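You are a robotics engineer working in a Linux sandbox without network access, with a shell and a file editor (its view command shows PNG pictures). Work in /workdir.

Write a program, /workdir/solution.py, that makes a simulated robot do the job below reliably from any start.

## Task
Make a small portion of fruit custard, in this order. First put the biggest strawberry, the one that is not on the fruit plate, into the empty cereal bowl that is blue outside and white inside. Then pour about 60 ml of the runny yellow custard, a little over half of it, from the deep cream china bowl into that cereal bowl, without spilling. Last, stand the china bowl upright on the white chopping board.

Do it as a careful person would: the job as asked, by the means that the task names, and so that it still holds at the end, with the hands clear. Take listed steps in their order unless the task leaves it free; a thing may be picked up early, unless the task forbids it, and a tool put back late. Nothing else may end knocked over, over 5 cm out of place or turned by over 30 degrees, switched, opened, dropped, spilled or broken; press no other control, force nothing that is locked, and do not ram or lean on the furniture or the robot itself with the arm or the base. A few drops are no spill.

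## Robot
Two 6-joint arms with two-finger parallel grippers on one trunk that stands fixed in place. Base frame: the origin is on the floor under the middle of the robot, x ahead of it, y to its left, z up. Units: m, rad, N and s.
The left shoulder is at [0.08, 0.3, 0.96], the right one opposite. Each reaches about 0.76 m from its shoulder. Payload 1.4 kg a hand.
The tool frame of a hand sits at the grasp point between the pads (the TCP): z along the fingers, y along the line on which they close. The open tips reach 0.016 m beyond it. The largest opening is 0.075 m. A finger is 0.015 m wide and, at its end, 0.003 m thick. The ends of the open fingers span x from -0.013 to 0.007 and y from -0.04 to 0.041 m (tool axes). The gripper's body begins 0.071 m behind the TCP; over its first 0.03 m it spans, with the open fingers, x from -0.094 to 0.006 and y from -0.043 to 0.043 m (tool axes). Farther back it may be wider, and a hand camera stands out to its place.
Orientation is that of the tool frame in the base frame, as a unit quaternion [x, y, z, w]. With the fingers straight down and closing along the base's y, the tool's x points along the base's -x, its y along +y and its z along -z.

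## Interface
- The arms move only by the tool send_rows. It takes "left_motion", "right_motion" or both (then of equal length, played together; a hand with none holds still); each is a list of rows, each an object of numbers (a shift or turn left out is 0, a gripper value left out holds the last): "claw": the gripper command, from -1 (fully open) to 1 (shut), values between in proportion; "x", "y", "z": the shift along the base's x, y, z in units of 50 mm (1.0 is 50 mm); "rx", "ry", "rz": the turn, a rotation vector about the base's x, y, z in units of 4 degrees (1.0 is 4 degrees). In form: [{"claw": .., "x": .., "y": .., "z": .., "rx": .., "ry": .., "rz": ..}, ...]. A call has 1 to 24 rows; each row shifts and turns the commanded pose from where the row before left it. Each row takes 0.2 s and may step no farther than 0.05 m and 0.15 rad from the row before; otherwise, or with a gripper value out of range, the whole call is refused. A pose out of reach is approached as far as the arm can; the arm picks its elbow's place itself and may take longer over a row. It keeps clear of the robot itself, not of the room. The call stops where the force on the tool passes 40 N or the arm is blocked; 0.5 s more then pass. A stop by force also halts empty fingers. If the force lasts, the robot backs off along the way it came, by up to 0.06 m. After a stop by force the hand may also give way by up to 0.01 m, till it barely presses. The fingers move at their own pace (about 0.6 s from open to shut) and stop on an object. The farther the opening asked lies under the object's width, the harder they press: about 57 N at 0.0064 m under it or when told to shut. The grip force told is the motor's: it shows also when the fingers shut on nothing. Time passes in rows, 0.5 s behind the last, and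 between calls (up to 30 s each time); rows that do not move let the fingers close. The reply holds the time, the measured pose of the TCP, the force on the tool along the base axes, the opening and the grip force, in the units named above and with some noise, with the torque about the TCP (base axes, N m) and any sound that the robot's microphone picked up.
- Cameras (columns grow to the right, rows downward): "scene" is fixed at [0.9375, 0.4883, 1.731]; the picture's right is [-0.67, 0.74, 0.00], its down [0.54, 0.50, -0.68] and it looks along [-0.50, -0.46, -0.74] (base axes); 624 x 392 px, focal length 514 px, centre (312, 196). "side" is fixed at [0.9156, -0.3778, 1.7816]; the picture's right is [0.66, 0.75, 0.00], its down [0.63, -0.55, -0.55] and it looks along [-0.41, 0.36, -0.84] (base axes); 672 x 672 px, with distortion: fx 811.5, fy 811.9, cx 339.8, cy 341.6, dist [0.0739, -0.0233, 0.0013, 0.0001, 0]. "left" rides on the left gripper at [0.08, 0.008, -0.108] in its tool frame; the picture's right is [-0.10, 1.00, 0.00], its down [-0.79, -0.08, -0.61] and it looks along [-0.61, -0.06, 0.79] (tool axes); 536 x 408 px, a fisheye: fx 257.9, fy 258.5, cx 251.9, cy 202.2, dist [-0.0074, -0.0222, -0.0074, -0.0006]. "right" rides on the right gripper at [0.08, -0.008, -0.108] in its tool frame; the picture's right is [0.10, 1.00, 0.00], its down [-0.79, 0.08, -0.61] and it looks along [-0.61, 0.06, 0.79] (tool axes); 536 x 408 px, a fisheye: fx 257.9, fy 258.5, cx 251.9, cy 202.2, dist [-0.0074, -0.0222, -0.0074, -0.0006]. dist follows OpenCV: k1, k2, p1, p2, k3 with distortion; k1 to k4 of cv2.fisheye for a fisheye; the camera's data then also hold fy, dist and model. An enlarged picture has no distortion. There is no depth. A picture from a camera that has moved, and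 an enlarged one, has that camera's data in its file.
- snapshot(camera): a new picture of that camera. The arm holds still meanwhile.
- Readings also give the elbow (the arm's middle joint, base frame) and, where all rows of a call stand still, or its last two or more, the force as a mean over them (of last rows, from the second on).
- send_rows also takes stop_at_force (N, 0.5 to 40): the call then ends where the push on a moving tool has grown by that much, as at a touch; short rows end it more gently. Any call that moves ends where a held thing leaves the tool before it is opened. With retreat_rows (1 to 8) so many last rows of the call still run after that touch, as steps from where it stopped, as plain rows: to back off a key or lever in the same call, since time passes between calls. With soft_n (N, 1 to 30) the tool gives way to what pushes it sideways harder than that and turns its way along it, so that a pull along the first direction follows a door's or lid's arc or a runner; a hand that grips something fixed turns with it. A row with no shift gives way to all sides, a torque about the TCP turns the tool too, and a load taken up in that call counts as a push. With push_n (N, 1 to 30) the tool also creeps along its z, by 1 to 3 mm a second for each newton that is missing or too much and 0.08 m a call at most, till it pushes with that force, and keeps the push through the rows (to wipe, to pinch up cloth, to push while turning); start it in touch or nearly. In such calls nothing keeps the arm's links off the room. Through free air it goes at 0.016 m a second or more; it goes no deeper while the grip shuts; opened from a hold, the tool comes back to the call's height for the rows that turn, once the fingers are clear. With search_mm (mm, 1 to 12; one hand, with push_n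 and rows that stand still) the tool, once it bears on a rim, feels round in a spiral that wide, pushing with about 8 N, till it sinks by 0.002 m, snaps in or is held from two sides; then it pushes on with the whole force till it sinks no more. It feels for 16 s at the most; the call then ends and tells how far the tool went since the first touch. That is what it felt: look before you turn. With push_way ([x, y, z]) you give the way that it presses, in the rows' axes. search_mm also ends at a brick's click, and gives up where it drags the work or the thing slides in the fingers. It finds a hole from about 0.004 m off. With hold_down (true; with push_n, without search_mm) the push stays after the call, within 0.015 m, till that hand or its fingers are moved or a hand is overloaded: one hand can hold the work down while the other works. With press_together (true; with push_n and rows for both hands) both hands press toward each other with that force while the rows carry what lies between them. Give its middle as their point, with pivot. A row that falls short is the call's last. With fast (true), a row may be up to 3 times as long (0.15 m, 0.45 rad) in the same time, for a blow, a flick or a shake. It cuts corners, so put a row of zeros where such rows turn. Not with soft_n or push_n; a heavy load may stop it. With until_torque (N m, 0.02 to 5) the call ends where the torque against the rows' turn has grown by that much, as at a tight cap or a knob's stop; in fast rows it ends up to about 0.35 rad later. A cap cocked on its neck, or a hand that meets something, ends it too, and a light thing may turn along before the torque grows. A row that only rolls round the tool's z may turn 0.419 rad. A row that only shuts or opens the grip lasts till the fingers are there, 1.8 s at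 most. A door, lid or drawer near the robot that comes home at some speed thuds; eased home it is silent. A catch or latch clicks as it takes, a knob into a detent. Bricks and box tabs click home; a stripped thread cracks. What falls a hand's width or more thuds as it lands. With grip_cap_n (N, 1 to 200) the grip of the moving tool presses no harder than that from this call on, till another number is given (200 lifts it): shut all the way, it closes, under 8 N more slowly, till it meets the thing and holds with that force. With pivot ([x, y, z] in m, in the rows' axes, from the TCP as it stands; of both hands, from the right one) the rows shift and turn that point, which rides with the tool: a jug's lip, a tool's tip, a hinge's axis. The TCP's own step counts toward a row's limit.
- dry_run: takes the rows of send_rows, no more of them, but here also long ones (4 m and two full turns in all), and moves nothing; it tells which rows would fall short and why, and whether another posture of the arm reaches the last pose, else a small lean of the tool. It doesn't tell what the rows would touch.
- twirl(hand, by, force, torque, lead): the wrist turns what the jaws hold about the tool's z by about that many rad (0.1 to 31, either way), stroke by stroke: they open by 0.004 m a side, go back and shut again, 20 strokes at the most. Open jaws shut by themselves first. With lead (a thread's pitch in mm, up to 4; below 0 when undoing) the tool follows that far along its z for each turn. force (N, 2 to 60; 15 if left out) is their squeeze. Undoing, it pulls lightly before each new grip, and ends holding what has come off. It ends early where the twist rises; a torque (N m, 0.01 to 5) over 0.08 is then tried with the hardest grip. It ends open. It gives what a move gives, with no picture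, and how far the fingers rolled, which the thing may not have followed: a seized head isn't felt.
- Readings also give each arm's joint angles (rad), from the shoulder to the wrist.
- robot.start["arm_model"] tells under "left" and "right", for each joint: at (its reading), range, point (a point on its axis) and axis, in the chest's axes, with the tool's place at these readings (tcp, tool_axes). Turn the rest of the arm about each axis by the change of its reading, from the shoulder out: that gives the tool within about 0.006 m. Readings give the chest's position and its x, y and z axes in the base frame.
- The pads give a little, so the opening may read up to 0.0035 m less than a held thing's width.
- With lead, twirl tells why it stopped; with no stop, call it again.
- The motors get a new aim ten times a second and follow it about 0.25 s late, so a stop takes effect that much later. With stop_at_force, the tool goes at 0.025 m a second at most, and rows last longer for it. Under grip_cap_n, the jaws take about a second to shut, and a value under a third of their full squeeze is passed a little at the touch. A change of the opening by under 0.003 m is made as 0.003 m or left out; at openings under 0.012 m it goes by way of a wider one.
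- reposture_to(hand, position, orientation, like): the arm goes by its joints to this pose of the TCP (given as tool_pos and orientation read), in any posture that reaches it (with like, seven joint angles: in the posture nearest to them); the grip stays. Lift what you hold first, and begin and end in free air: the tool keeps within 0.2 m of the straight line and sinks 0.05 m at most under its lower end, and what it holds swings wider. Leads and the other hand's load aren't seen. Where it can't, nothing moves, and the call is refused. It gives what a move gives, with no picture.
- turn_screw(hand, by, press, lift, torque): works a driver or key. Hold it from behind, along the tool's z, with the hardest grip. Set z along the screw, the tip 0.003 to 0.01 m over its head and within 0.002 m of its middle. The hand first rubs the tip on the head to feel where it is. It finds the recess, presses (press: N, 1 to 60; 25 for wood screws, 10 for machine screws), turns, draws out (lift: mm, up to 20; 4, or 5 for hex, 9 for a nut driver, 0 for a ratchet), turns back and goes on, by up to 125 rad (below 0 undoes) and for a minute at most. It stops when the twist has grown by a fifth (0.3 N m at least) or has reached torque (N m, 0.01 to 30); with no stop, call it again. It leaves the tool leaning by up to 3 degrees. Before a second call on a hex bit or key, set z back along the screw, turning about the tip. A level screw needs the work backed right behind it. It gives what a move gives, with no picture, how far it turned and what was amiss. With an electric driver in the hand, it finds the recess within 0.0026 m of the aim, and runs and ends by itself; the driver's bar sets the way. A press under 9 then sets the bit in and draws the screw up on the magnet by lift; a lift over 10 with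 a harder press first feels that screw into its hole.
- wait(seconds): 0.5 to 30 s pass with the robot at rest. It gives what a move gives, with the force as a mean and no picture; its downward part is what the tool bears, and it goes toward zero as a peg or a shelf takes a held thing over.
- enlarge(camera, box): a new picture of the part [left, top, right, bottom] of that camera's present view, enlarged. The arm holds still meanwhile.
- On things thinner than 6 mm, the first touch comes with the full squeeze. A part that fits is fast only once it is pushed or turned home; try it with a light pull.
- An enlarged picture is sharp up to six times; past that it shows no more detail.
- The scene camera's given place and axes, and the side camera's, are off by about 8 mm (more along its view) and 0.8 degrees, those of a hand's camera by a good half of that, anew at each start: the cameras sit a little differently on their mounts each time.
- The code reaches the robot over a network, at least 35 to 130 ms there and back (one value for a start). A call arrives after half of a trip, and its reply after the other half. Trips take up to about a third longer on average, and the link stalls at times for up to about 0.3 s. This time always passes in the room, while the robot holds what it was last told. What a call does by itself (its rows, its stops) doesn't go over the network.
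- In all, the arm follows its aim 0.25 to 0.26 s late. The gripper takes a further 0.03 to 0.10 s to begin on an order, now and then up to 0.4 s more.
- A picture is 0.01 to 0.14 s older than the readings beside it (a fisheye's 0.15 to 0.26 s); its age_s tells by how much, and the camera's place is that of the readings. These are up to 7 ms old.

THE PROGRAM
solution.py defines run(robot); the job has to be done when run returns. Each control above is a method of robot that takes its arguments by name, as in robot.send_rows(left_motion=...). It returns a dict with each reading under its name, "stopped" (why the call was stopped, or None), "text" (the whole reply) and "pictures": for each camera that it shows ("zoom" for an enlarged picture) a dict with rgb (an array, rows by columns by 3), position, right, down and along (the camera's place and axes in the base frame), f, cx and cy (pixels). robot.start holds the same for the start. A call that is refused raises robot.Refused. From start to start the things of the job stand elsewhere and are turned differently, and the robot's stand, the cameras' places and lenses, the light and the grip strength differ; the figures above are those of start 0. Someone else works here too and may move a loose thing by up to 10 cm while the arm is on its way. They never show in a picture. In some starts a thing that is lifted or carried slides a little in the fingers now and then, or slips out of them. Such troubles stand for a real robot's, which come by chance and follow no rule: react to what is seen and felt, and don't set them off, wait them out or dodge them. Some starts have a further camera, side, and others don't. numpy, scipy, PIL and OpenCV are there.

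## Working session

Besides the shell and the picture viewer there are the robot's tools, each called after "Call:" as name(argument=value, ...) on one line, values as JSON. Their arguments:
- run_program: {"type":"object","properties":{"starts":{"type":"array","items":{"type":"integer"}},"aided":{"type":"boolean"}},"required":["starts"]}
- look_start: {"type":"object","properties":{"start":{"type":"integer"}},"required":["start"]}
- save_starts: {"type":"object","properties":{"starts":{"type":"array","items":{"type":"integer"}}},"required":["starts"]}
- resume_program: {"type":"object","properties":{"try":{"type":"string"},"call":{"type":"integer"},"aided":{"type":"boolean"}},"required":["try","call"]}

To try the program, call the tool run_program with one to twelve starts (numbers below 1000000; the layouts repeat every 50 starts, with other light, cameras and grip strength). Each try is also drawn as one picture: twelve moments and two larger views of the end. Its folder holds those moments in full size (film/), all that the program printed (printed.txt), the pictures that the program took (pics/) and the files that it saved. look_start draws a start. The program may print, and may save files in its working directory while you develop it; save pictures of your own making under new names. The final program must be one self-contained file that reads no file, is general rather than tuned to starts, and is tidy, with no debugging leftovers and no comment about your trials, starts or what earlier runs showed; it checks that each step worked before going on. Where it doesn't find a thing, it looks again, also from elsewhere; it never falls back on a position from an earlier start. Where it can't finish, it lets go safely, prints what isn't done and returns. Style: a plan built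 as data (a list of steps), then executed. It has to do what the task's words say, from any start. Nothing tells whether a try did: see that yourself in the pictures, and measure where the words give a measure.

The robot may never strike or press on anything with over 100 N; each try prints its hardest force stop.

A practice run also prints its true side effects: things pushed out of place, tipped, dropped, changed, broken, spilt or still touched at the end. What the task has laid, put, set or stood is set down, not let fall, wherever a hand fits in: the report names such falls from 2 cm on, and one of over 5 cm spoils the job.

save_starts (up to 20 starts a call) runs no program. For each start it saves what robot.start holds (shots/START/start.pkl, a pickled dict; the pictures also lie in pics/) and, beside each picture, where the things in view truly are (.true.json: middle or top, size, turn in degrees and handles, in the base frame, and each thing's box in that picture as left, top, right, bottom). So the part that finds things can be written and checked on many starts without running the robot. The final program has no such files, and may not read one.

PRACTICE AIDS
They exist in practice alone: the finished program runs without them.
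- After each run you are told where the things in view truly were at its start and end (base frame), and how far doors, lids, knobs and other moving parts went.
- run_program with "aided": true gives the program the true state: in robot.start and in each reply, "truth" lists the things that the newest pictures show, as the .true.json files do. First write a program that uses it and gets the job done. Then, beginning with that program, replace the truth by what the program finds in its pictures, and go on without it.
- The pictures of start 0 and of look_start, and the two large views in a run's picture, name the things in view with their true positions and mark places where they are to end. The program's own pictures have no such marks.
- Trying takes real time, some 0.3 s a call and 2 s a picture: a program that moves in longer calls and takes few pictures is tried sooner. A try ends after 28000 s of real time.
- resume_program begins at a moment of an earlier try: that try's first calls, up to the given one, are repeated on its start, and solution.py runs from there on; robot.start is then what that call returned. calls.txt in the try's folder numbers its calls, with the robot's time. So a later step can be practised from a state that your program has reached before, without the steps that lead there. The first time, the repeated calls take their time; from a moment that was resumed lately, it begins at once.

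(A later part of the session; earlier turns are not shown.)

```bash
cd /workdir && for d in runs/048* runs/049* runs/050* runs/052* runs/053* runs/054*; do echo "== $d"; cat $d/printed.txt | cut -c1-1500; echo; done; cat dev/exp_cap.py; sed -n 1,200p runs/056_start21101/calls.txt | sed -n 17,26p | cut -c1-250
```

```text
== runs/048_start17454
0.045 1.6s 33.8 18.5N | 2.1s 33.8 5.7N | 2.5s 33.4 5.5N | 2.0s 33.4 4.7N | 2.0s 33.4 4.9N | 2.0s 33.4 5.1N | 1.9s 33.1 6.9N | 1.9s 33.4 5.1N | 1.9s 34.2 3.3N | 1.9s 33.8 3.8N | 1.9s 33.4 4.0N | 1.7s 33.1 6.6N | 2.0s 33.8 3.7N | 2.0s 33.4 5.1N | 2.0s 33.4 4.5N | 1.8s 34.2 3.1N | 2.0s 33.4 5.1N | 2.0s 33.4 5.1N | 1.9s 34.2 3.0N | 1.9s 33.8 4.1N | 1.9s 33.4 5.6N | 2.0s 33.4 4.6N | 2.0s 33.4 5.3N | 2.0s 33.4 4.9N | 1.8s 33.4 4.7N | 2.0s 34.2 3.6N | 2.0s 33.4 5.7N | 1.9s 33.8 3.4N | 1.9s 33.4 5.0N | 1.9s 33.4 4.9N | 2.0s 33.4 5.1N | 1.8s 33.4 5.0N | 1.8s 33.1 6.7N | 2.0s 33.4 5.3N | 2.0s 33.4 5.1N | 1.8s 33.4 4.7N | 2.1s 33.4 5.1N | 1.7s 33.4 4.9N | 1.9s 33.4 4.7N | 1.8s 33.1 6.4N | 2.0s 33.4 5.1N | 1.8s 34.2 3.1N | 2.0s 33.4 4.7N | 2.0s 33.4 4.7N | 2.0s 33.4 5.6N | 1.9s 33.4 5.2N | 1.7s 33.4 4.9N | 1.8s 33.1 6.6N | 2.0s 33.4 5.3N | 1.9s 33.4 5.4N | 1.7s 33.1 6.2N | 1.9s 33.4 5.4N | 1.9s 33.8 3.2N | 1.9s 33.8 4.0N | 2.0s 33.4 5.0N | 2.0s 33.4 5.1N | 2.0s 33.4 5.0N | 1.8s 33.1 6.3N | 1.8s 33.8 3.5N | 2.0s 33.4 5.4N
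0.075 3.9s 33.8 4.1N | 3.9s 33.8 4.1N | 3.9s 33.8 4.6N | 3.7s 33.8 4.1N | 4.0s 33.8 4.1N | 4.2s 33.4 5.2N | 4.0s 33.4 4.6N | 3.8s 33.8 4.1N | 3.9s 33.8 3.8N | 3.9s 33.4 4.5N | 3.9s 33.8 3.7N | 3.9s 33.1 5.2N | 3.9s 33.8 3.8N | 3.8s 33.4 4.0N | 3.8s 33.8 3.7N | 4.0s 33.8 3.7N | 3.8s 33.8 3.8N | 3.8s 33.4 4.6N | 4.0s 33.1 5.7N | 3.8s 33.8 3.8N | 3.9s 33.8 3.6N | 3.9s 33.1 5.2N | 3.9s 33.1 5.6N | 4.0s 33.1 5.6N | 4.0s 33.1 5.8N | 3.8s 33.8 3.8N | 3.8s 33.8 3.5N | 3.9s 33.8 3.3N | 3.9s 33.8 4.1N | 3.7s 33.8 4.1N | 3.9s 33.8 3.3N | 3.9s 33.1 5.6N | 3.9s 33.8 3.7N | 3.9s 33.8 3.5N | 3.8s 33.1 6.2N | 3.8s 33.8 4.2N | 3.8s 33.8 3.8N | 4.0s 33.8 3.7N | 3.9s 33.8 3.7N | 3.9s 33.8 4.2N

== runs/049_start17454
1.2s 35.7 3.3N
cap 2.6s 35.0 5.2N | 2.8s 35.3 4.8N | 2.5s 35.3 5.0N | 2.5s 35.7 3.3N | 2.5s 35.7 4.1N | 2.6s 35.0 6.1N | 2.4s 35.7 3.2N | 2.6s 35.0 5.5N | 2.8s 35.3 4.6N | 2.6s 35.3 4.5N | 2.5s 35.7 3.5N | 2.5s 35.0 5.5N | 2.5s 35.7 3.7N | 2.5s 35.0 5.6N | 2.5s 35.3 4.4N | 2.6s 35.3 4.8N | 2.4s 35.7 3.0N | 2.5s 35.0 5.4N | 2.5s 35.3 4.6N | 2.5s 35.3 4.7N | 2.5s 35.3 4.0N | 2.5s 35.3 4.9N | 2.5s 35.3 4.6N | 2.5s 35.3 4.9N | 2.6s 35.3 3.9N | 2.6s 35.3 5.1N | 2.6s 35.3 4.4N | 2.4s 35.7 2.3N | 2.6s 35.0 4.5N | 2.6s 35.3 5.1N
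off 2.6s 35.0 4.5N | 2.5s 35.7 2.5N | 2.6s 35.3 4.0N | 3.1s 33.8 4.8N | 3.0s 31.2 17.3N THEN 1.2s 31.5 7.2N 0.8s 31.5 7.0N | 2.7s 32.3 3.7N | 2.8s 32.3 3.9N | 2.8s 32.7 2.4N | 2.7s 31.9 5.7N | 2.6s 32.7 3.1N | 2.7s 32.3 4.3N | 3.1s 30.8 3.9N | 3.2s 31.2 6.1N | 3.5s 31.2 6.9N | 3.3s 30.8 7.9N | 2.8s 31.5 4.7N | 2.6s 31.9 2.7N | 3.3s 30.8 7.3N | 3.3s 30.8 6.4N | 3.2s 30.0 8.0N | 3.3s 30.4 6.9N | 3.0s 30.8 5.7N | 3.2s 30.0 7.6N | 2.8s 30.4 5.9N | 2.8s 30.4 5.8N | 2.8s 31.2 3.0N | 2.7s 30.4 5.7N | 3.8s 30.4 6.1N | 3.0s 30.4 5.3N | 2.8s 30.8 5.4N

== runs/050_start17454
39 2.9s 39.1 0.0N > 2.2s 32.3 18.0N | 2.0s 39.1 0.1N > 1.6s 33.1 3.9N | 1.9s 39.1 0.1N > 1.6s 32.7 3.8N | 2.0s 39.9 0.1N > 1.5s 33.4 3.0N | 2.0s 39.5 0.0N > 1.5s 33.1 4.0N | 2.0s 39.9 0.0N > 1.6s 33.4 1.9N | 1.9s 39.5 0.0N > 1.6s 33.1 3.3N | 1.9s 40.3 0.1N > 2.1s 31.9 5.9N | 1.8s 39.9 0.1N > 2.0s 31.9 6.6N | 1.8s 39.9 0.2N > 2.0s 31.5 7.1N | 2.0s 38.8 0.0N > 1.6s 32.7 4.0N | 1.9s 37.2 0.1N > 1.4s 32.3 3.9N | 1.9s 37.2 0.1N > 2.1s 31.2 7.5N | 2.1s 40.3 0.0N > 1.8s 31.5 5.8N | 2.0s 38.4 0.1N > 1.5s 31.9 3.4N | 1.9s 40.3 0.1N > 1.8s 31.5 5.9N | 1.7s 39.5 0.1N > 1.8s 31.2 6.3N | 2.1s 37.2 0.0N > 1.6s 31.5 4.9N | 1.9s 39.5 0.1N > 2.1s 30.8 6.9N | 1.8s 39.9 0.0N > 1.7s 31.2 5.2N | 2.2s 40.3 0.0N > 1.8s 31.2 5.4N | 1.9s 37.2 0.0N > 1.6s 31.5 5.1N | 2.2s 37.2 0.0N > 1.5s 31.5 4.1N | 1.9s 37.2 0.0N > 1.6s 31.5 4.7N | 1.9s 37.2 0.0N > 1.6s 31.5 5.3N | 2.0s 39.5 0.0N > 2.1s 30.4 7.4N | 1.8s 39.5 0.1N > 1.7s 30.8 5.2N | 2.0s 38.8 0.1N > 2.1s 30.0 8.2N | 2.1s 40.3 0.1N > 1.8s 30.8 3.9N | 1.7s 39.9 0.1N > 1.8s 30.8 5.0N | 1.8s 39.9 0.0N > 1.7s 30.8 5.2N | 2.0s 38.8 0.1N > 2.1s 30.0 6.4N | 1.9s 40.3 0.1N > 1.8s 30.8 3.8N | 1.7s 39.9 0.0N > 1.8s 30.8 4.5N | 2.0s 38.8 0.0N > 1.5s 30.0 6.6N | 2.0s 39.1 0.1N > 1.7s 30.4 5.3N | 1.9s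 37.2 0.0N > 1.9s 29.6 6.5N | 1.9s 39.1 0.2N > 1.8s 30.4 6.0N | 2.0s 37.2 0.0N > 1.7s 30.8 2.8N | 2.0s 38.8 0.0N > 1.7s 30.4 6.0N

== runs/052_start17454
['stopped', 'text', 'every row is in reach', 'pictures'] every row is in reach
1.70:34.6/10.5

== runs/053_start17454
3.7s 36.5 1.8N | 3.0s 35.7 2.2N | 2.8s 35.3 3.6N | 3.4s 32.3 4.4N | 3.0s 33.4 2.9N | 3.0s 33.4 3.2N | 2.9s 33.8 2.2N | 3.0s 32.7 5.4N | 3.0s 32.7 5.1N | 2.9s 33.4 3.4N | 3.0s 33.1 3.8N | 3.0s 33.4 2.6N | 3.0s 32.7 4.8N | 2.7s 33.4 3.1N | 2.9s 33.8 2.4N | 3.0s 32.7 5.1N | 2.8s 33.4 2.9N | 3.0s 33.8 2.7N | 3.0s 32.7 4.8N | 2.9s 33.4 3.0N | 2.9s 33.8 1.4N | 3.0s 32.7 5.4N | 3.0s 32.7 4.2N | 2.8s 33.4 2.9N | 2.9s 33.8 1.6N | 3.0s 32.7 5.0N | 3.0s 32.7 4.5N | 2.9s 33.4 3.5N | 3.0s 33.1 3.7N | 3.0s 33.1 4.6N | 2.9s 33.4 2.8N | 3.0s 33.8 2.5N | 3.0s 33.4 3.3N | 2.9s 33.8 1.7N | 2.9s 33.4 3.5N | 2.8s 33.8 2.1N | 2.7s 33.4 3.4N | 2.9s 33.8 1.9N | 3.0s 33.1 5.1N | 2.7s 33.4 3.1N

== runs/054_start17454
3.7s 36.5 1.8N | 3.0s 35.7 2.2N | 2.8s 35.3 3.6N | 2.7s 36.5 1.1N | 2.8s 35.3 4.2N | 2.8s 36.5 1.3N | 2.7s 36.5 0.9N | 2.8s 36.1 1.8N | 2.7s 36.5 1.3N | 2.8s 35.7 2.3N | 2.8s 35.3 3.2N | 2.7s 36.5 0.7N | 2.8s 35.7 2.5N | 2.6s 36.1 0.9N | 2.7s 35.7 2.7N | 2.8s 36.1 1.7N | 2.6s 36.5 1.4N | 2.7s 36.5 0.8N | 2.6s 36.5 0.9N | 2.6s 36.1 1.7N | 2.7s 36.1 0.9N | 2.9s 35.7 2.3N | 3.0s 36.1 1.5N | 2.8s 35.7 3.2N | 2.7s 36.1 1.7N | 2.8s 35.7 2.9N | 2.6s 35.7 2.1N | 2.7s 36.1 1.9N | 2.6s 36.5 1.3N | 2.8s 36.5 1.5N | 2.7s 35.7 3.0N | 2.9s 36.1 2.1N | 2.6s 36.5 1.4N | 2.8s 35.7 2.5N | 2.7s 36.1 1.1N | 2.8s 35.7 2.7N | 2.6s 36.1 2.2N | 2.7s 36.5 1.8N | 2.7s 35.7 2.5N | 2.9s 36.1 1.9N

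import numpy as np
from scipy.spatial.transform import Rotation
CAP=2
def run(robot):
    t=robot.start['time_s']
    y=Rotation.from_quat(robot.start['right_orientation']).as_matrix()[:,1]
    def go(rows, **k):
        nonlocal t
        r=robot.send_rows(right_motion=rows, **k); dt=r['time_s']-t; t=r['time_s']
        return '%.1fs %.1f %.1fN'%(dt, 1000*r['right_width'], r['right_gripper_force'])
    c=lambda w:[{'claw':1-2*w/0.075}]
    out=[]
    for i in range(40):
        out.append(go([{'claw':1.0},{},{}], grip_cap_n=CAP))
        go(c(0.060))
        s=0.006*(1 if i%2 else -1)/0.05
        go([{'x':s*y[0],'y':s*y[1]},{}])
    print(' | '.join(out))
17 19.1 s send_rows
18 19.9 s send_rows
19 23.2 s send_rows
20 24.2 s send_rows
21 27.1 s send_rows
22 28.1 s send_rows
23 31.0 s send_rows
24 33.1 s send_rows
25 36.0 s send_rows
26 37.0 s send_rows
```

```bash
cd /workdir
python3 -c "
import random
random.seed(1057)
used=set()
import glob
for d in glob.glob('runs/*_start*'): used.add(int(d.split('start')[1]))
from collections import Counter
c=Counter(u%50 for u in used if u>=1000)
print(sorted(c.items(),key=lambda x:x[1]))
lay=[k for k in range(40) if k!=32]
lay.sort(key=lambda k:(c[k],random.random()))
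print([random.randrange(1400,19999)*50+k for k in lay[:12]])
print([random.randrange(100,1399)*50+k for k in lay[12:24]])
print([random.randrange(1400,19999)*50+k for k in lay[24:36]])
"
```

```text
[(29, 1), (21, 1), (23, 1), (18, 2), (34, 2), (4, 2), (16, 2), (31, 2), (20, 2), (14, 2), (35, 2), (28, 2), (24, 2), (17, 2), (33, 2), (3, 2), (12, 2), (10, 2), (5, 2), (27, 3), (7, 3), (6, 3), (0, 3), (13, 3), (26, 3), (1, 3), (22, 3), (36, 3), (2, 3), (38, 3), (30, 3), (25, 4), (15, 4), (8, 4), (37, 4), (19, 5), (39, 5), (9, 5), (11, 6)]
[178429, 554721, 495673, 302966, 160420, 71204, 961064, 976967, 893903, 973033, 398281, 219362]
[67634, 6955, 62460, 19028, 21768, 19935, 65924, 23902, 36756, 40613, 62207, 68888]
[94251, 300676, 834072, 587227, 121486, 465350, 980180, 97115, 534358, 348475, 747537, 79819]
```

Call:
run_program(starts=[178429,554721,495673,302966,160420,71204,961064,976967,893903,973033,398281,219362])

```text
start 178429: the program ran to its end; ended at 260 s after 201 calls; force stops 0; side effects: none; picture: runs/057_start178429/film.png
truly, at the start (base frame, m): big strawberry middle [0.395, -0.104, 0.918], turned -110.0 degrees; cereal bowl middle [0.516, -0.039, 0.934], turned -89.0 degrees; deep china bowl middle [0.419, -0.219, 0.926], turned 116.0 degrees; chopping board top [0.455, 0.225, 0.912], turned -105.0 degrees; chopping board middle [0.455, 0.225, 0.906], turned -105.0 degrees; top counter drawer middle [0.582, -0.2, 0.771], slid to 0.0 (shut 0.0, open 0.475); spoon middle [0.632, -0.265, 0.909], turned 85.0 degrees; baking cupboard door middle [0.384, 0.413, 0.506], turned to 0.0 degrees (shut 0.0, open 108.0); whisk middle [0.675, -0.53, 0.927], turned 86.0 degrees; second counter drawer middle [0.582, -0.2,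 0.629], slid to 0.0 (shut 0.0, open 0.475)
truly, at the end (base frame, m): big strawberry middle [0.534, -0.026, 0.926], turned -110.0 degrees; cereal bowl middle [0.516, -0.039, 0.934], turned -89.0 degrees; deep china bowl middle [0.453, 0.17, 0.938], turned 155.0 degrees; chopping board top [0.455, 0.225, 0.912], turned -105.0 degrees; chopping board middle [0.455, 0.225, 0.906], turned -105.0 degrees; spoon middle [0.632, -0.265, 0.909], turned 85.0 degrees
truly, parts that move: top counter drawer slides from 0 (shut) to 475 (open) mm: 0 at the start, 0 to 0 on the way, 0 at the end; baking cupboard door turns from 0 (shut) to 108 (open) degrees: 0 at the start, 0 to 0 on the way, 0 at the end; second counter drawer slides from 0 (shut) to 475 (open) mm: 0 at the start, 0 to 0 on the way, 0 at the end
Done, with about 59 ml of custard poured.

start 554721: the program ran to its end; ended at 231 s after 186 calls; force stops 0; side effects: none; picture: runs/057_start554721/film.png
truly, at the start (base frame, m): big strawberry middle [0.441, -0.138, 0.918], turned 132.0 degrees; cereal bowl middle [0.606, -0.074, 0.934], turned 6.0 degrees; deep china bowl middle [0.544, -0.301, 0.926], turned 51.0 degrees; chopping board top [0.491, 0.238, 0.912], turned -84.0 degrees; chopping board middle [0.491, 0.238, 0.906], turned -84.0 degrees; top counter drawer middle [0.632, -0.2, 0.771], slid to 0.0 (shut 0.0, open 0.475); spoon middle [0.682, -0.265, 0.909], turned 85.0 degrees; kitchen scale tare button middle [0.708, 0.339, 0.919], slid to -0.0 (shut 0.0, open 0.002); baking cupboard door middle [0.434, 0.413, 0.506], turned to 0.0 degrees (shut 0.0, open 108.0); second counter drawer middle [0.632, -0.2, 0.629], slid to 0.0 (shut 0.0, open 0.475)
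truly, at the end (base frame, m): big strawberry middle [0.619, -0.06, 0.926], turned 137.0 degrees; cereal bowl middle [0.606, -0.074, 0.934], turned 6.0 degrees; deep china bowl middle [0.512, 0.185, 0.938], turned 97.0 degrees; chopping board top [0.491, 0.238, 0.912], turned -84.0 degrees; chopping board middle [0.491, 0.238, 0.906], turned -84.0 degrees; spoon middle [0.682, -0.265, 0.909], turned 85.0 degrees; kitchen scale tare button middle [0.708, 0.339, 0.919], slid to -0.0 (shut 0.0, open 0.002)
truly, parts that move: top counter drawer slides from 0 (shut) to 475 (open) mm: 0 at the start, 0 to 0 on the way, 0 at the end; kitchen scale tare button slides from 0 (shut) to 2 (open) mm: -0 at the start, -0 to -0 on the way, -0 at the end; baking cupboard door turns from 0 (shut) to 108 (open) degrees: 0 at the start, 0 to 0 on the way, 0 at the end; second counter drawer slides from 0 (shut) to 475 (open) mm: 0 at the start, 0 to 0 on the way, 0 at the end
Done, with about 62 ml of custard poured.

start 495673: the program ran to its end; ended at 257 s after 179 calls; force stops 0; side effects: none; picture: runs/057_start495673/film.png
truly, at the start (base frame, m): big strawberry middle [0.452, -0.039, 0.918], turned 153.0 degrees; cereal bowl middle [0.634, -0.006, 0.934], turned 157.0 degrees; deep china bowl middle [0.512, -0.345, 0.926], turned -57.0 degrees; chopping board top [0.536, 0.292, 0.912], turned -98.0 degrees; chopping board middle [0.536, 0.292, 0.906], turned -98.0 degrees; top counter drawer middle [0.632, -0.25, 0.771], slid to 0.0 (shut 0.0, open 0.475); spoon middle [0.682, -0.315, 0.909], turned 85.0 degrees; kitchen scale tare button middle [0.708, 0.289, 0.919], slid to -0.0 (shut 0.0, open 0.002); baking cupboard door middle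 [0.434, 0.363, 0.506], turned to 0.0 degrees (shut 0.0, open 108.0); second counter drawer middle [0.632, -0.25, 0.629], slid to 0.0 (shut 0.0, open 0.475)
truly, at the end (base frame, m): big strawberry middle [0.656, 0.004, 0.928], turned 145.0 degrees; cereal bowl middle [0.634, -0.006, 0.934], turned 157.0 degrees; deep china bowl middle [0.504, 0.225, 0.938], turned 0.0 degrees; chopping board top [0.536, 0.292, 0.912], turned -98.0 degrees; chopping board middle [0.536, 0.292, 0.906], turned -98.0 degrees; spoon middle [0.682, -0.315, 0.909], turned 85.0 degrees; top counter drawer middle [0.632, -0.25, 0.771], slid to 0.0 (shut 0.0, open 0.475); kitchen scale tare button middle [0.708, 0.289, 0.919], slid to -0.0 (shut 0.0, open 0.002)
truly, parts that move: top counter drawer slides from 0 (shut) to 475 (open) mm: 0 at the start, 0 to 0 on the way, 0 at the end; kitchen scale tare button slides from 0 (shut) to 2 (open) mm: -0 at the start, -0 to -0 on the way, -0 at the end; baking cupboard door turns from 0 (shut) to 108 (open) degrees: 0 at the start, 0 to 0 on the way, 0 at the end; second counter drawer slides from 0 (shut) to 475 (open) mm: 0 at the start, 0 to 0 on the way, 0 at the end
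Done, with about 62 ml of custard poured.

start 302966: the program ran to its end; ended at 229 s after 165 calls; force stops 0; side effects: none; picture: runs/057_start302966/film.png
truly, at the start (base frame, m): big strawberry middle [0.415, -0.019, 0.918], turned -65.0 degrees; cereal bowl middle [0.62, -0.051, 0.934], turned 88.0 degrees; deep china bowl middle [0.455, -0.283, 0.926], turned 52.0 degrees; chopping board top [0.497, 0.269, 0.912], turned -74.0 degrees; chopping board middle [0.497, 0.269, 0.906], turned -74.0 degrees; top counter drawer middle [0.632, -0.25, 0.771], slid to 0.0 (shut 0.0, open 0.475); spoon middle [0.682, -0.315, 0.909], turned 85.0 degrees; kitchen scale tare button middle [0.708, 0.289, 0.919], slid to -0.0 (shut 0.0, open 0.002); baking cupboard door middle [0.434, 0.363, 0.506], turned to 0.0 degrees (shut 0.0, open 108.0); second counter drawer middle [0.632, -0.25, 0.629], slid to 0.0 (shut 0.0, open 0.475)
truly, at the end (base frame, m): big strawberry middle [0.597, -0.037, 0.923], turned -106.0 degrees; cereal bowl middle [0.62, -0.051, 0.934], turned 88.0 degrees; deep china bowl middle [0.498, 0.203, 0.938], turned 103.0 degrees; chopping board top [0.497, 0.269, 0.912], turned -74.0 degrees; chopping board middle [0.497, 0.269, 0.906], turned -74.0 degrees; spoon middle [0.682, -0.315, 0.909], turned 85.0 degrees; kitchen scale tare button middle [0.708, 0.289, 0.919], slid to -0.0 (shut 0.0, open 0.002)
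truly, parts that move: top counter drawer slides from 0 (shut) to 475 (open) mm: 0 at the start, 0 to 0 on the way, 0 at the end; kitchen scale tare button slides from 0 (shut) to 2 (open) mm: -0 at the start, -0 to -0 on the way, -0 at the end; baking cupboard door turns from 0 (shut) to 108 (open) degrees: 0 at the start, 0 to 0 on the way, 0 at the end; second counter drawer slides from 0 (shut) to 475 (open) mm: 0 at the start, 0 to 0 on the way, 0 at the end
Done, with about 60 ml of custard poured.

start 160420: the program ran to its end; ended at 222 s after 167 calls; force stops 0; side effects: none; picture: runs/057_start160420/film.png
truly, at the start (base frame, m): big strawberry middle [0.505, 0.008, 0.918], turned -151.0 degrees; cereal bowl middle [0.632, -0.066, 0.934], turned 84.0 degrees; deep china bowl middle [0.564, -0.283, 0.926], turned -168.0 degrees; chopping board top [0.556, 0.276, 0.912], turned -67.0 degrees; chopping board middle [0.556, 0.276, 0.906], turned -67.0 degrees; top counter drawer middle [0.682, -0.25, 0.771], slid to 0.0 (shut 0.0, open 0.475); spoon middle [0.732, -0.315, 0.909], turned 85.0 degrees; second counter drawer middle [0.682, -0.25, 0.629], slid to 0.0 (shut 0.0, open 0.475); baking cupboard door middle [0.484, 0.363, 0.506], turned to 0.0 degrees (shut 0.0, open 108.0); glass sugar bowl middle [0.82, -0.188, 0.926], turned -90.0 degrees
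truly, at the end (base frame, m): big strawberry middle [0.641, -0.065, 0.926], turned -167.0 degrees; cereal bowl middle [0.632, -0.066, 0.934], turned 84.0 degrees; deep china bowl middle [0.563, 0.175, 0.938], turned -120.0 degrees; chopping board top [0.556, 0.276, 0.912], turned -67.0 degrees; chopping board middle [0.556, 0.276, 0.906], turned -67.0 degrees; spoon middle [0.732, -0.315, 0.909], turned 85.0 degrees; top counter drawer middle [0.682, -0.25, 0.771], slid to 0.0 (shut 0.0, open 0.475)
truly, parts that move: top counter drawer slides from 0 (shut) to 475 (open) mm: 0 at the start, 0 to 0 on the way, 0 at the end; second counter drawer slides from 0 (shut) to 475 (open) mm: 0 at the start, 0 to 0 on the way, 0 at the end; baking cupboard door turns from 0 (shut) to 108 (open) degrees: 0 at the start, 0 to 0 on the way, 0 at the end; kitchen scale tare button slides from 0 (shut) to 2 (open) mm: -0 at the start, -0 to -0 on the way, -0 at the end
Done, with about 58 ml of custard poured.

start 71204: the program ran to its end; ended at 237 s after 196 calls; force stops 0; side effects: none; picture: runs/057_start71204/film.png
truly, at the start (base frame, m): big strawberry middle [0.422, -0.009, 0.918], turned -34.0 degrees; cereal bowl middle [0.592, -0.145, 0.934], turned -90.0 degrees; deep china bowl middle [0.495, -0.332, 0.926], turned 149.0 degrees; chopping board top [0.492, 0.227, 0.912], turned 69.0 degrees; chopping board middle [0.492, 0.227, 0.906], turned 69.0 degrees; top counter drawer middle [0.632, -0.3, 0.771], slid to 0.0 (shut 0.0, open 0.475); spoon middle [0.682, -0.365, 0.909], turned 85.0 degrees; baking cupboard door middle [0.434, 0.313, 0.506], turned to 0.0 degrees (shut 0.0, open 108.0); kitchen scale tare button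 middle [0.708, 0.239, 0.919], slid to -0.0 (shut 0.0, open 0.002); second counter drawer middle [0.632, -0.3, 0.629], slid to 0.0 (shut 0.0, open 0.475)
truly, at the end (base frame, m): big strawberry middle [0.602, -0.141, 0.926], turned -55.0 degrees; cereal bowl middle [0.592, -0.145, 0.934], turned -90.0 degrees; deep china bowl middle [0.497, 0.163, 0.938], turned -160.0 degrees; chopping board top [0.492, 0.227, 0.912], turned 69.0 degrees; chopping board middle [0.492, 0.227, 0.906], turned 69.0 degrees; spoon middle [0.682, -0.365, 0.909], turned 85.0 degrees; top counter drawer middle [0.632, -0.3, 0.771], slid to 0.0 (shut 0.0, open 0.475)
truly, parts that move: top counter drawer slides from 0 (shut) to 475 (open) mm: 0 at the start, 0 to 0 on the way, 0 at the end; baking cupboard door turns from 0 (shut) to 108 (open) degrees: 0 at the start, 0 to 0 on the way, 0 at the end; kitchen scale tare button slides from 0 (shut) to 2 (open) mm: -0 at the start, -0 to -0 on the way, -0 at the end; second counter drawer slides from 0 (shut) to 475 (open) mm: 0 at the start, 0 to 0 on the way, 0 at the end
Done, with about 60 ml of custard poured.

start 961064: the program ran to its end; ended at 613 s after 441 calls; force stops 0; side effects: spilled 23 ml or g; something was spilt; picture: runs/057_start961064/film.png
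truly, at the start (base frame, m): big strawberry middle [0.467, -0.027, 0.918], turned 27.0 degrees; cereal bowl middle [0.605, -0.088, 0.934], turned -3.0 degrees; deep china bowl middle [0.544, -0.352, 0.926], turned -26.0 degrees; chopping board top [0.527, 0.185, 0.912], turned -103.0 degrees; chopping board middle [0.527, 0.185, 0.906], turned -103.0 degrees; top counter drawer middle [0.632, -0.25, 0.771], slid to 0.0 (shut 0.0, open 0.475); spoon middle [0.682, -0.315, 0.909], turned 85.0 degrees; kitchen scale tare button middle [0.708, 0.289, 0.919], slid to -0.0 (shut 0.0, open 0.002); baking cupboard door middle [0.434, 0.363, 0.506], turned to 0.0 degrees (shut 0.0, open 108.0); second counter drawer middle [0.632, -0.25, 0.629], slid to 0.0 (shut 0.0, open 0.475)
truly, at the end (base frame, m): big strawberry middle [0.624, -0.078, 0.926], turned 11.0 degrees; cereal bowl middle [0.605, -0.088, 0.934], turned -3.0 degrees; deep china bowl middle [0.549, 0.127, 0.938], turned 26.0 degrees; chopping board top [0.527, 0.185, 0.912], turned -103.0 degrees; chopping board middle [0.527, 0.185, 0.906], turned -103.0 degrees; spoon middle [0.682, -0.315, 0.909], turned 85.0 degrees; top counter drawer middle [0.632, -0.25, 0.771], slid to 0.0 (shut 0.0, open 0.475)
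truly, parts that move: top counter drawer slides from 0 (shut) to 475 (open) mm: 0 at the start, 0 to 0 on the way, 0 at the end; kitchen scale tare button slides from 0 (shut) to 2 (open) mm: -0 at the start, -0 to -0 on the way, -0 at the end; baking cupboard door turns from 0 (shut) to 108 (open) degrees: 0 at the start, 0 to 0 on the way, 0 at the end; second counter drawer slides from 0 (shut) to 475 (open) mm: 0 at the start, 0 to 0 on the way, 0 at the end
Trouble while trying to pour 60 ml of custard into the cereal bowl: the right arm was stopped: stopped in row 7 (right hand): the held thing left the tool; the commanded pose is now the measured one.
Trouble while trying to pour 60 ml of custard into the cereal bowl: the china bowl has slid too far in the fingers.
Trouble while trying to pour 60 ml of custard into the cereal bowl: the china bowl is nowhere to be seen.
Trouble while trying to pour 60 ml of custard into the cereal bowl: the china bowl is nowhere to be seen.
Done, with about 57 ml of custard poured.

start 976967: the program ran to its end; ended at 215 s after 182 calls; force stops 0; side effects: none; picture: runs/057_start976967/film.png
truly, at the start (base frame, m): big strawberry middle [0.461, -0.164, 0.918], turned -38.0 degrees; cereal bowl middle [0.611, -0.072, 0.934], turned 169.0 degrees; deep china bowl middle [0.578, -0.342, 0.926], turned -4.0 degrees; chopping board top [0.506, 0.129, 0.912], turned 180.0 degrees; chopping board middle [0.506, 0.129, 0.906], turned 180.0 degrees; top counter drawer middle [0.632, -0.25, 0.771], slid to 0.0 (shut 0.0, open 0.475); spoon middle [0.682, -0.315, 0.909], turned 85.0 degrees; kitchen scale tare button middle [0.708, 0.289, 0.919], slid to -0.0 (shut 0.0, open 0.002); baking cupboard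 door middle [0.434, 0.363, 0.506], turned to 0.0 degrees (shut 0.0, open 108.0); second counter drawer middle [0.632, -0.25, 0.629], slid to 0.0 (shut 0.0, open 0.475)
truly, at the end (base frame, m): big strawberry middle [0.631, -0.06, 0.927], turned -33.0 degrees; cereal bowl middle [0.611, -0.072, 0.934], turned 169.0 degrees; deep china bowl middle [0.579, 0.11, 0.938], turned 37.0 degrees; chopping board top [0.506, 0.129, 0.912], turned 180.0 degrees; chopping board middle [0.506, 0.129, 0.906], turned 180.0 degrees; spoon middle [0.682, -0.315, 0.909], turned 85.0 degrees; top counter drawer middle [0.632, -0.25, 0.771], slid to 0.0 (shut 0.0, open 0.475)
truly, parts that move: top counter drawer slides from 0 (shut) to 475 (open) mm: 0 at the start, 0 to 0 on the way, 0 at the end; kitchen scale tare button slides from 0 (shut) to 2 (open) mm: -0 at the start, -0 to -0 on the way, -0 at the end; baking cupboard door turns from 0 (shut) to 108 (open) degrees: 0 at the start, 0 to 0 on the way, 0 at the end; second counter drawer slides from 0 (shut) to 475 (open) mm: 0 at the start, 0 to 0 on the way, 0 at the end
Trouble while trying to pour 60 ml of custard into the cereal bowl: the china bowl has slid too far in the fingers.
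Done, with about 61 ml of custard poured.

start 893903: the program ran to its end; ended at 354 s after 257 calls; force stops 0; side effects: none; picture: runs/057_start893903/film.png
truly, at the start (base frame, m): big strawberry middle [0.428, -0.006, 0.918], turned 68.0 degrees; cereal bowl middle [0.612, -0.039, 0.934], turned -104.0 degrees; deep china bowl middle [0.554, -0.32, 0.926], turned 128.0 degrees; chopping board top [0.476, 0.314, 0.912], turned 98.0 degrees; chopping board middle [0.476, 0.314, 0.906], turned 98.0 degrees; top counter drawer middle [0.632, -0.25, 0.771], slid to 0.0 (shut 0.0, open 0.475); spoon middle [0.682, -0.315, 0.909], turned 85.0 degrees; kitchen scale tare button middle [0.708, 0.289, 0.919], slid to -0.0 (shut 0.0, open 0.002); baking cupboard door middle [0.434, 0.363, 0.506], turned to 0.0 degrees (shut 0.0, open 108.0); second counter drawer middle [0.632, -0.25, 0.629], slid to 0.0 (shut 0.0, open 0.475)
truly, at the end (base frame, m): big strawberry middle [0.631, -0.028, 0.927], turned 47.0 degrees; cereal bowl middle [0.612, -0.039, 0.934], turned -104.0 degrees; deep china bowl middle [0.47, 0.23, 0.938], turned 168.0 degrees; chopping board top [0.476, 0.314, 0.912], turned 98.0 degrees; chopping board middle [0.476, 0.314, 0.906], turned 98.0 degrees; spoon middle [0.682, -0.315, 0.909], turned 85.0 degrees; top counter drawer middle [0.632, -0.25, 0.771], slid to 0.0 (shut 0.0, open 0.475); kitchen scale tare button middle [0.708, 0.289, 0.919], slid to -0.0 (shut 0.0, open 0.002)
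truly, parts that move: top counter drawer slides from 0 (shut) to 475 (open) mm: 0 at the start, 0 to 0 on the way, 0 at the end; kitchen scale tare button slides from 0 (shut) to 2 (open) mm: -0 at the start, -0 to -0 on the way, -0 at the end; baking cupboard door turns from 0 (shut) to 108 (open) degrees: 0 at the start, 0 to 0 on the way, 0 at the end; second counter drawer slides from 0 (shut) to 475 (open) mm: 0 at the start, 0 to 0 on the way, 0 at the end
Done, with about 58 ml of custard poured.

start 973033: the program ran to its end; ended at 192 s after 148 calls; force stops 0; side effects: none; picture: runs/057_start973033/film.png
truly, at the start (base frame, m): big strawberry middle [0.465, -0.018, 0.918], turned 163.0 degrees; cereal bowl middle [0.611, -0.091, 0.934], turned 79.0 degrees; deep china bowl middle [0.511, -0.258, 0.926], turned 88.0 degrees; chopping board top [0.511, 0.23, 0.912], turned -100.0 degrees; chopping board middle [0.511, 0.23, 0.906], turned -100.0 degrees; top counter drawer middle [0.632, -0.25, 0.771], slid to 0.0 (shut 0.0, open 0.475); spoon middle [0.682, -0.315, 0.909], turned 85.0 degrees; kitchen scale tare button middle [0.708, 0.289, 0.919], slid to -0.0 (shut 0.0, open 0.002); baking cupboard door middle [0.434, 0.363, 0.506], turned to 0.0 degrees (shut 0.0, open 108.0); second counter drawer middle [0.632, -0.25, 0.629], slid to 0.0 (shut 0.0, open 0.475)
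truly, at the end (base frame, m): big strawberry middle [0.625, -0.085, 0.926], turned 151.0 degrees; cereal bowl middle [0.611, -0.091, 0.934], turned 79.0 degrees; deep china bowl middle [0.52, 0.165, 0.938], turned 131.0 degrees; chopping board top [0.511, 0.23, 0.912], turned -100.0 degrees; chopping board middle [0.511, 0.23, 0.906], turned -100.0 degrees; spoon middle [0.682, -0.315, 0.909], turned 85.0 degrees; top counter drawer middle [0.632, -0.25, 0.771], slid to 0.0 (shut 0.0, open 0.475); kitchen scale tare button middle [0.708, 0.289, 0.919], slid to -0.0 (shut 0.0, open 0.002)
truly, parts that move: top counter drawer slides from 0 (shut) to 475 (open) mm: 0 at the start, 0 to 0 on the way, 0 at the end; kitchen scale tare button slides from 0 (shut) to 2 (open) mm: -0 at the start, -0 to -0 on the way, -0 at the end; baking cupboard door turns from 0 (shut) to 108 (open) degrees: 0 at the start, 0 to 0 on the way, 0 at the end; second counter drawer slides from 0 (shut) to 475 (open) mm: 0 at the start, 0 to 0 on the way, 0 at the end
Done, with about 59 ml of custard poured.

start 398281: the program ran to its end; ended at 187 s after 147 calls; force stops 0; side effects: none; picture: runs/057_start398281/film.png
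truly, at the start (base frame, m): big strawberry middle [0.413, -0.089, 0.918], turned 123.0 degrees; cereal bowl middle [0.537, -0.063, 0.934], turned -85.0 degrees; deep china bowl middle [0.454, -0.324, 0.926], turned 24.0 degrees; chopping board top [0.438, 0.228, 0.912], turned -78.0 degrees; top counter drawer middle [0.582, -0.25, 0.771], slid to 0.0 (shut 0.0, open 0.475); chopping board middle [0.438, 0.228, 0.906], turned -78.0 degrees; spoon middle [0.632, -0.315, 0.909], turned 85.0 degrees; second counter drawer middle [0.582, -0.25, 0.629], slid to 0.0 (shut 0.0, open 0.475); glass sugar bowl middle [0.72, -0.188, 0.926], turned -90.0 degrees
truly, at the end (base frame, m): big strawberry middle [0.555, -0.054, 0.926], turned 129.0 degrees; cereal bowl middle [0.537, -0.063, 0.934], turned -85.0 degrees; deep china bowl middle [0.477, 0.183, 0.938], turned 74.0 degrees; chopping board top [0.438, 0.228, 0.912], turned -78.0 degrees; spoon middle [0.632, -0.315, 0.909], turned 85.0 degrees; top counter drawer middle [0.582, -0.25, 0.771], slid to 0.0 (shut 0.0, open 0.475)
truly, parts that move: top counter drawer slides from 0 (shut) to 475 (open) mm: 0 at the start, 0 to 0 on the way, 0 at the end; second counter drawer slides from 0 (shut) to 475 (open) mm: 0 at the start, 0 to 0 on the way, 0 at the end; kitchen scale tare button slides from 0 (shut) to 2 (open) mm: -0 at the start, -0 to -0 on the way, -0 at the end
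Done, with about 60 ml of custard poured.

start 219362: the program ran to its end; ended at 191 s after 149 calls; force stops 0; side effects: none; picture: runs/057_start219362/film.png
truly, at the start (base frame, m): big strawberry middle [0.426, -0.169, 0.918], turned -56.0 degrees; cereal bowl middle [0.598, -0.112, 0.934], turned -65.0 degrees; deep china bowl middle [0.538, -0.414, 0.926], turned 11.0 degrees; chopping board top [0.501, 0.251, 0.912], turned -90.0 degrees; chopping board middle [0.501, 0.251, 0.906], turned -90.0 degrees; top counter drawer middle [0.632, -0.3, 0.771], slid to 0.0 (shut 0.0, open 0.475); spoon middle [0.682, -0.365, 0.909], turned 85.0 degrees; baking cupboard door middle [0.434, 0.313, 0.506], turned to 0.0 degrees (shut 0.0, open 108.0); kitchen scale tare button middle [0.708, 0.239, 0.919], slid to -0.0 (shut 0.0, open 0.002); second counter drawer middle [0.632, -0.3, 0.629], slid to 0.0 (shut 0.0, open 0.475)
truly, at the end (base frame, m): big strawberry middle [0.62, -0.103, 0.928], turned -54.0 degrees; cereal bowl middle [0.598, -0.112, 0.934], turned -65.0 degrees; deep china bowl middle [0.51, 0.202, 0.938], turned 76.0 degrees; chopping board top [0.501, 0.251, 0.912], turned -90.0 degrees; chopping board middle [0.501, 0.251, 0.906], turned -90.0 degrees; spoon middle [0.682, -0.365, 0.909], turned 85.0 degrees; top counter drawer middle [0.632, -0.3, 0.771], slid to 0.0 (shut 0.0, open 0.475)
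truly, parts that move: top counter drawer slides from 0 (shut) to 475 (open) mm: 0 at the start, 0 to 0 on the way, 0 at the end; baking cupboard door turns from 0 (shut) to 108 (open) degrees: 0 at the start, 0 to 0 on the way, 0 at the end; kitchen scale tare button slides from 0 (shut) to 2 (open) mm: -0 at the start, -0 to -0 on the way, -0 at the end; second counter drawer slides from 0 (shut) to 475 (open) mm: 0 at the start, 0 to 0 on the way, 0 at the end
Done, with about 58 ml of custard poured.
```

```bash
cd /workdir && grep -n -v "find_\|level_by\|custard_in\|fit_" runs/057_start961064/log.txt | sed -n '/STEP pour/,$p' | cut -c1-190 | head -90
```

```text
47:  54.9 STEP pour 60 ml of custard into the cereal bowl call 37
48:  56.0   swing (calls 38-38) right at [276.0 -301.0 1027.0] dq [-0. -0. -0.  0.  0. -0.]
50:  56.0   before open [276.0 -301.0 1027.0] w 0.0503   
51:  57.8     rim_grip_pose [513.9 -396.6 935.0] pitch 58 roll 19 rel [-27.9 -40.3 -16.0]
52:  60.2   swing (calls 41-41) right at [447.2 -380.4 1018.3] dq [ 0.01 -0.01 -0.    0.    0.   -0.  ]
53:  61.0   settle (calls 42-42) right to [447.4 -382.4 1015.0] miss [-0.2 -0.1 -1.6] [-0.   0.1  0. ] elbow 2.20
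57:  61.0     rim_grip_pose [517.9 -391.8 935.0] pitch 58 roll 19 rel [-27.4 -40.6 -16.0]
58:  64.2   settle (calls 45-46) right to [487.7 -385.8 991.0] miss [1.3 -1.0 1.5] [ 0.2 -0.3 -0.1] elbow 2.10
62:  64.2     rim_grip_pose [517.8 -391.0 935.0] pitch 58 roll 19 rel [-27.4 -40.7 -16.0]
63:  65.6   settle (calls 49-49) right to [487.6 -385.0 991.0] miss [1.7 0.2 1.0] [-0.1  0.1  0.2] elbow 2.10
64:  68.8   come_down (calls 50-51) miss [-1.2 0.0 -1.7]
65:  70.3    WIDTH call 52 send_rows 0.0374 -> 0.007 [0.5168, -0.3905, 0.9364]
66:  70.3   shut (calls 52-52) right at [516.8 -390.5 933.5] width 0.0070 force 52.5
67:  80.0    WIDTH call 58 send_rows 0.007 -> 0.0 [0.5376, -0.3942, 1.04]
68:  80.0    ! call 58 stopped in row 7 (right hand): the held thing left the tool; the commanded pose is now the measured one ['stopped in row 7 (right hand): the held thing left the tool; 
69:  82.1   X settle Trouble('the right arm was stopped: stopped in row 7 (right hand): the held thing left the tool; the commanded pose is now the measured one')
70:  82.1   before open [537.6 -394.1 1037.1] w 0.0000   
71:  83.2    WIDTH call 60 send_rows 0.0 -> 0.03 [0.538, -0.3944, 1.0406]
72:  85.8   swing (calls 61-61) right at [278.3 -300.9 1026.8] dq [-0.    0.   -0.   -0.   -0.    0.01]
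74:  85.8   before open [278.3 -300.9 1026.8] w 0.0300   
75:  87.0    WIDTH call 63 send_rows 0.03 -> 0.0371 [0.2782, -0.3005, 1.0297]
76:  87.0     rim_grip_pose [512.7 -436.0 935.0] pitch 58 roll 19 rel [-31.2 -37.8 -16.0]
77:  89.6   swing (calls 64-64) right at [446.1 -413.7 1019.4] dq [ 0.   -0.01 -0.    0.01 -0.01 -0.02]
78:  90.4   settle (calls 65-65) right to [447.5 -416.4 1015.0] miss [0.3 -0.4 0.6] [ 0.  -0.1  0.1] elbow 2.14
82:  90.4     rim_grip_pose [515.9 -432.1 935.0] pitch 58 roll 19 rel [-30.8 -38.1 -16.0]
83:  93.5   settle (calls 68-69) right to [486.3 -423.5 991.0] miss [0.4 -0.3 -0.8] [ 0.1  0.1 -0.3] elbow 2.08
87:  93.5     rim_grip_pose [516.6 -429.5 935.0] pitch 58 roll 19 rel [-30.6 -38.3 -16.0]
88:  95.7   settle (calls 72-73) right to [487.0 -421.1 991.0] miss [1.8 -0.0 1.4] [-0.2 -0.4  0.1] elbow 2.08
89:  99.0   come_down (calls 74-75) miss [0.4 1.2 0.2]
90: 100.6    WIDTH call 76 send_rows 0.0371 -> 0.0066 [0.5158, -0.4288, 0.9375]
91: 100.6   shut (calls 76-76) right at [515.8 -428.8 933.9] width 0.0066 force 52.5
92: 109.6   settle (calls 82-82) right to [525.4 -431.8 1022.1] miss [4.1 -0.3 1.7] [-0.1 -0.5 -0. ] elbow 1.82
96: 115.3    WIDTH call 85 send_rows 0.0066 -> 0.0062 [0.6306, -0.193, 1.0338]
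97: 116.1    WIDTH call 86 send_rows 0.0062 -> 0.0059 [0.6315, -0.1858, 1.0253]
98: 116.1   settle (calls 85-86) right to [631.6 -186.8 1022.0] miss [-0.1 1.0 -0.3] [0.2 0.1 0.3] elbow 1.31
103: 118.8    WIDTH call 90 send_rows 0.0059 -> 0.0055 [0.6207, -0.1907, 1.0363]
104: 122.2   settle (calls 90-94) right to [621.2 -193.9 1027.3] miss [0.3 -0.0 -2.8] [-0.3  0.3  0.1] elbow 1.07 trail [-0.5 3.2 5.4] [0.4 0.7 5.6] [0.1 -0.0 -3.6] [0.1 0.1 -3.4]
109: 122.2   aim (calls 83-97) grip [3.5 50.4 2.6] [-0.715  0.272 -0.644] target [611.4 -94.6 968.0] yaw 63 lip 45 lean [ 0.3 -0.5 -0.3]
114: 127.0   gauge (calls 98-101) CUSTARD 81.2 POURED 0.0
115: 131.4   tip (calls 102-104) to 20.0 read 19.1
116: 142.6   tip (calls 105-111) to 44.1 read 44.0
117: 145.5    hold read 44.6 want 44.1 w 0.0055 
118: 146.7    hold read 44.7 want 44.1 w 0.0055 
119: 148.0    hold read 44.7 want 44.1 w 0.0055 
120: 149.6   tip (calls 116-116) to 32.1 read 33.3
121: 156.5   tip (calls 118-120) to 0.0 read 1.6
125: 158.0   settle (calls 123-123) right to [620.6 -196.8 1028.4] miss [0.3 1.0 0.5] [ 0.4 -0.  -0.4] elbow 1.09
130: 158.0   aim (calls 121-126) grip [2.6 50.8 1.8] [-0.713  0.272 -0.647] target [611.2 -97.5 968.0] yaw 63 lip 45 lean [ 0.3 -0.5 -0.3]
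135: 162.7   gauge (calls 127-130) CUSTARD 32.0 POURED 49.2
136: 164.3    WIDTH call 131 send_rows 0.0055 -> 0.0051 [0.629, -0.1961, 1.0335]
137: 164.3   tip (calls 131-131) to 20.0 read 5.5
138: 164.3   tip (calls 132-131) to 47.0 read 5.5
139: 165.5   tip (calls 132-132) to 0.0 read 0.2
143: 168.8   settle (calls 136-136) right to [620.7 -196.5 1027.2] miss [-0.3 0.1 1.3] [-0.1  0.  -0.2] elbow 1.08
148: 170.4   settle (calls 140-140) right to [619.6 -197.5 1028.3] miss [0.5 -0.0 1.9] [ 0.3 -0.3 -0.3] elbow 0.92
153: 170.4   aim (calls 134-143) grip [3.7 50.3 2.9] [-0.66   0.278 -0.698] target [610.3 -98.3 968.0] yaw 63 lip 45 lean [ 0.3 -0.5 -0.3]
158: 175.2   gauge (calls 144-147) CUSTARD 31.7 POURED 49.5
159: 179.6   tip (calls 148-150) to 20.0 read 18.2
160: 190.7   tip (calls 151-157) to 44.1 read 42.6
161: 193.6    hold read 44.6 want 44.1 w 0.0051 
162: 194.9    hold read 44.6 want 44.1 w 0.0051 
163: 196.2    hold read 44.6 want 44.1 w 0.0051 
164: 197.8   tip (calls 162-162) to 32.1 read 33.4
165: 199.8    WIDTH call 163 wait 0.0051 -> 0.0047 [0.6274, -0.1833, 1.0646]
166: 204.8   tip (calls 164-166) to 0.0 read 1.6
170: 206.2   settle (calls 169-169) right to [619.3 -197.4 1028.5] miss [0.3 0.2 1.4] [ 0.4 -0.2 -0.8] elbow 0.91
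175: 206.2   aim (calls 167-172) LOOSE grip [4.2 50.1 3.4] [-0.642  0.285 -0.712] target [610.0 -98.2 968.0] yaw 63 lip 45 lean [ 0.3 -0.5 -0.3]
176: 206.2     standing_pose [515.0 -428.9 941.8] pitch 45 roll 17 rel 
177: 211.7   settle (calls 173-174) right to [525.0 -431.7 1028.8] miss [-0.8 0.2 -1.4] [0.1 0.3 0. ] elbow 1.47
178: 215.2   settle (calls 176-176) right to [515.0 -428.9 959.8] miss [-0.4 -0.0 1.4] [-0.1 -0.3  0.1] elbow 1.77
179: 219.1    WIDTH call 180 send_rows 0.0047 -> 0.0043 [0.514, -0.4294, 0.9517]
180: 224.0   touch_down (calls 177-185) z-h 19 16 13 10 6 3 -0 -0 -1 -1
181: 224.0   before open [518.9 -430.8 940.9] w 0.0043   
182: 225.2    WIDTH call 186 send_rows 0.0043 -> 0.0343 [0.519, -0.4306, 0.9447]
183: 227.4   settle (calls 187-187) right to [497.7 -424.8 980.9] miss [2.3 -0.1 -6.3] [ 0.2  0.  -0.2] elbow 1.87
184: 231.1   swing (calls 189-189) right at [278.3 -302.9 1032.9] dq [-0.02  0.   -0.03  0.02 -0.01 -0.  ]
186: 235.8   swing (calls 191-191) left at [213.8 429.1 1044.3] dq [ 0.01  0.   -0.01 -0.01 -0.    0.01]
187: 237.7   swing (calls 192-192) right at [222.4 -438.0 1026.8] dq [-0.   -0.01  0.    0.01 -0.   -0.01]
189: 241.6   swing (calls 194-194) left at [502.1 98.7 1102.1] dq [ 0.   -0.02  0.03  0.01  0.   -0.01]
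190: 244.9   swing (calls 196-196) left at [267.1 289.0 1047.0] dq [ 0.    0.02 -0.03  0.01 -0.01  0.  ]
192: 249.0   swing (calls 197-197) left at [538.7 361.0 1101.7] dq [-0.    0.   -0.02  0.04  0.   -0.04]
193: 252.7   swing (calls 199-199) left at [266.6 293.8 1040.8] dq [-0.02  0.02 -0.   -0.01 -0.01  0.01]
195: 256.6   swing (calls 200-200) left at [398.8 238.2 1108.8] dq [ 0.   -0.01  0.    0.01  0.01 -0.02]
196: 260.3   swing (calls 202-202) left at [262.5 293.7 1040.0] dq [-0.01  0.01  0.01 -0.   -0.01  0.  ]
198: 264.4   swing (calls 203-203) right at [539.0 -107.7 1102.5] dq [-0.   -0.01  0.01  0.    0.01 -0.  ]
199: 268.4   swing (calls 205-205) right at [282.3 -297.3 1023.9] dq [ 0.01  0.02 -0.01 -0.01  0.    0.02]
201: 272.3   swing (calls 206-206) right at [505.8 -371.0 1104.2] dq [-0.   -0.   -0.    0.03  0.01 -0.04]
202: 275.8   swing (calls 208-208) right at [280.3 -302.6 1025.8] dq [-0.02  0.02 -0.01 -0.   -0.01 -0.  ]
204: 278.9   swing (calls 209-209) right at [382.0 -246.3 1091.9] dq [ 0.01 -0.02  0.02 -0.    0.01 -0.02]
205: 281.6   swing (calls 211-211) right at [278.8 -300.7 1026.4] dq [-0.01  0.02 -0.01  0.01 -0.01  0.01]
```

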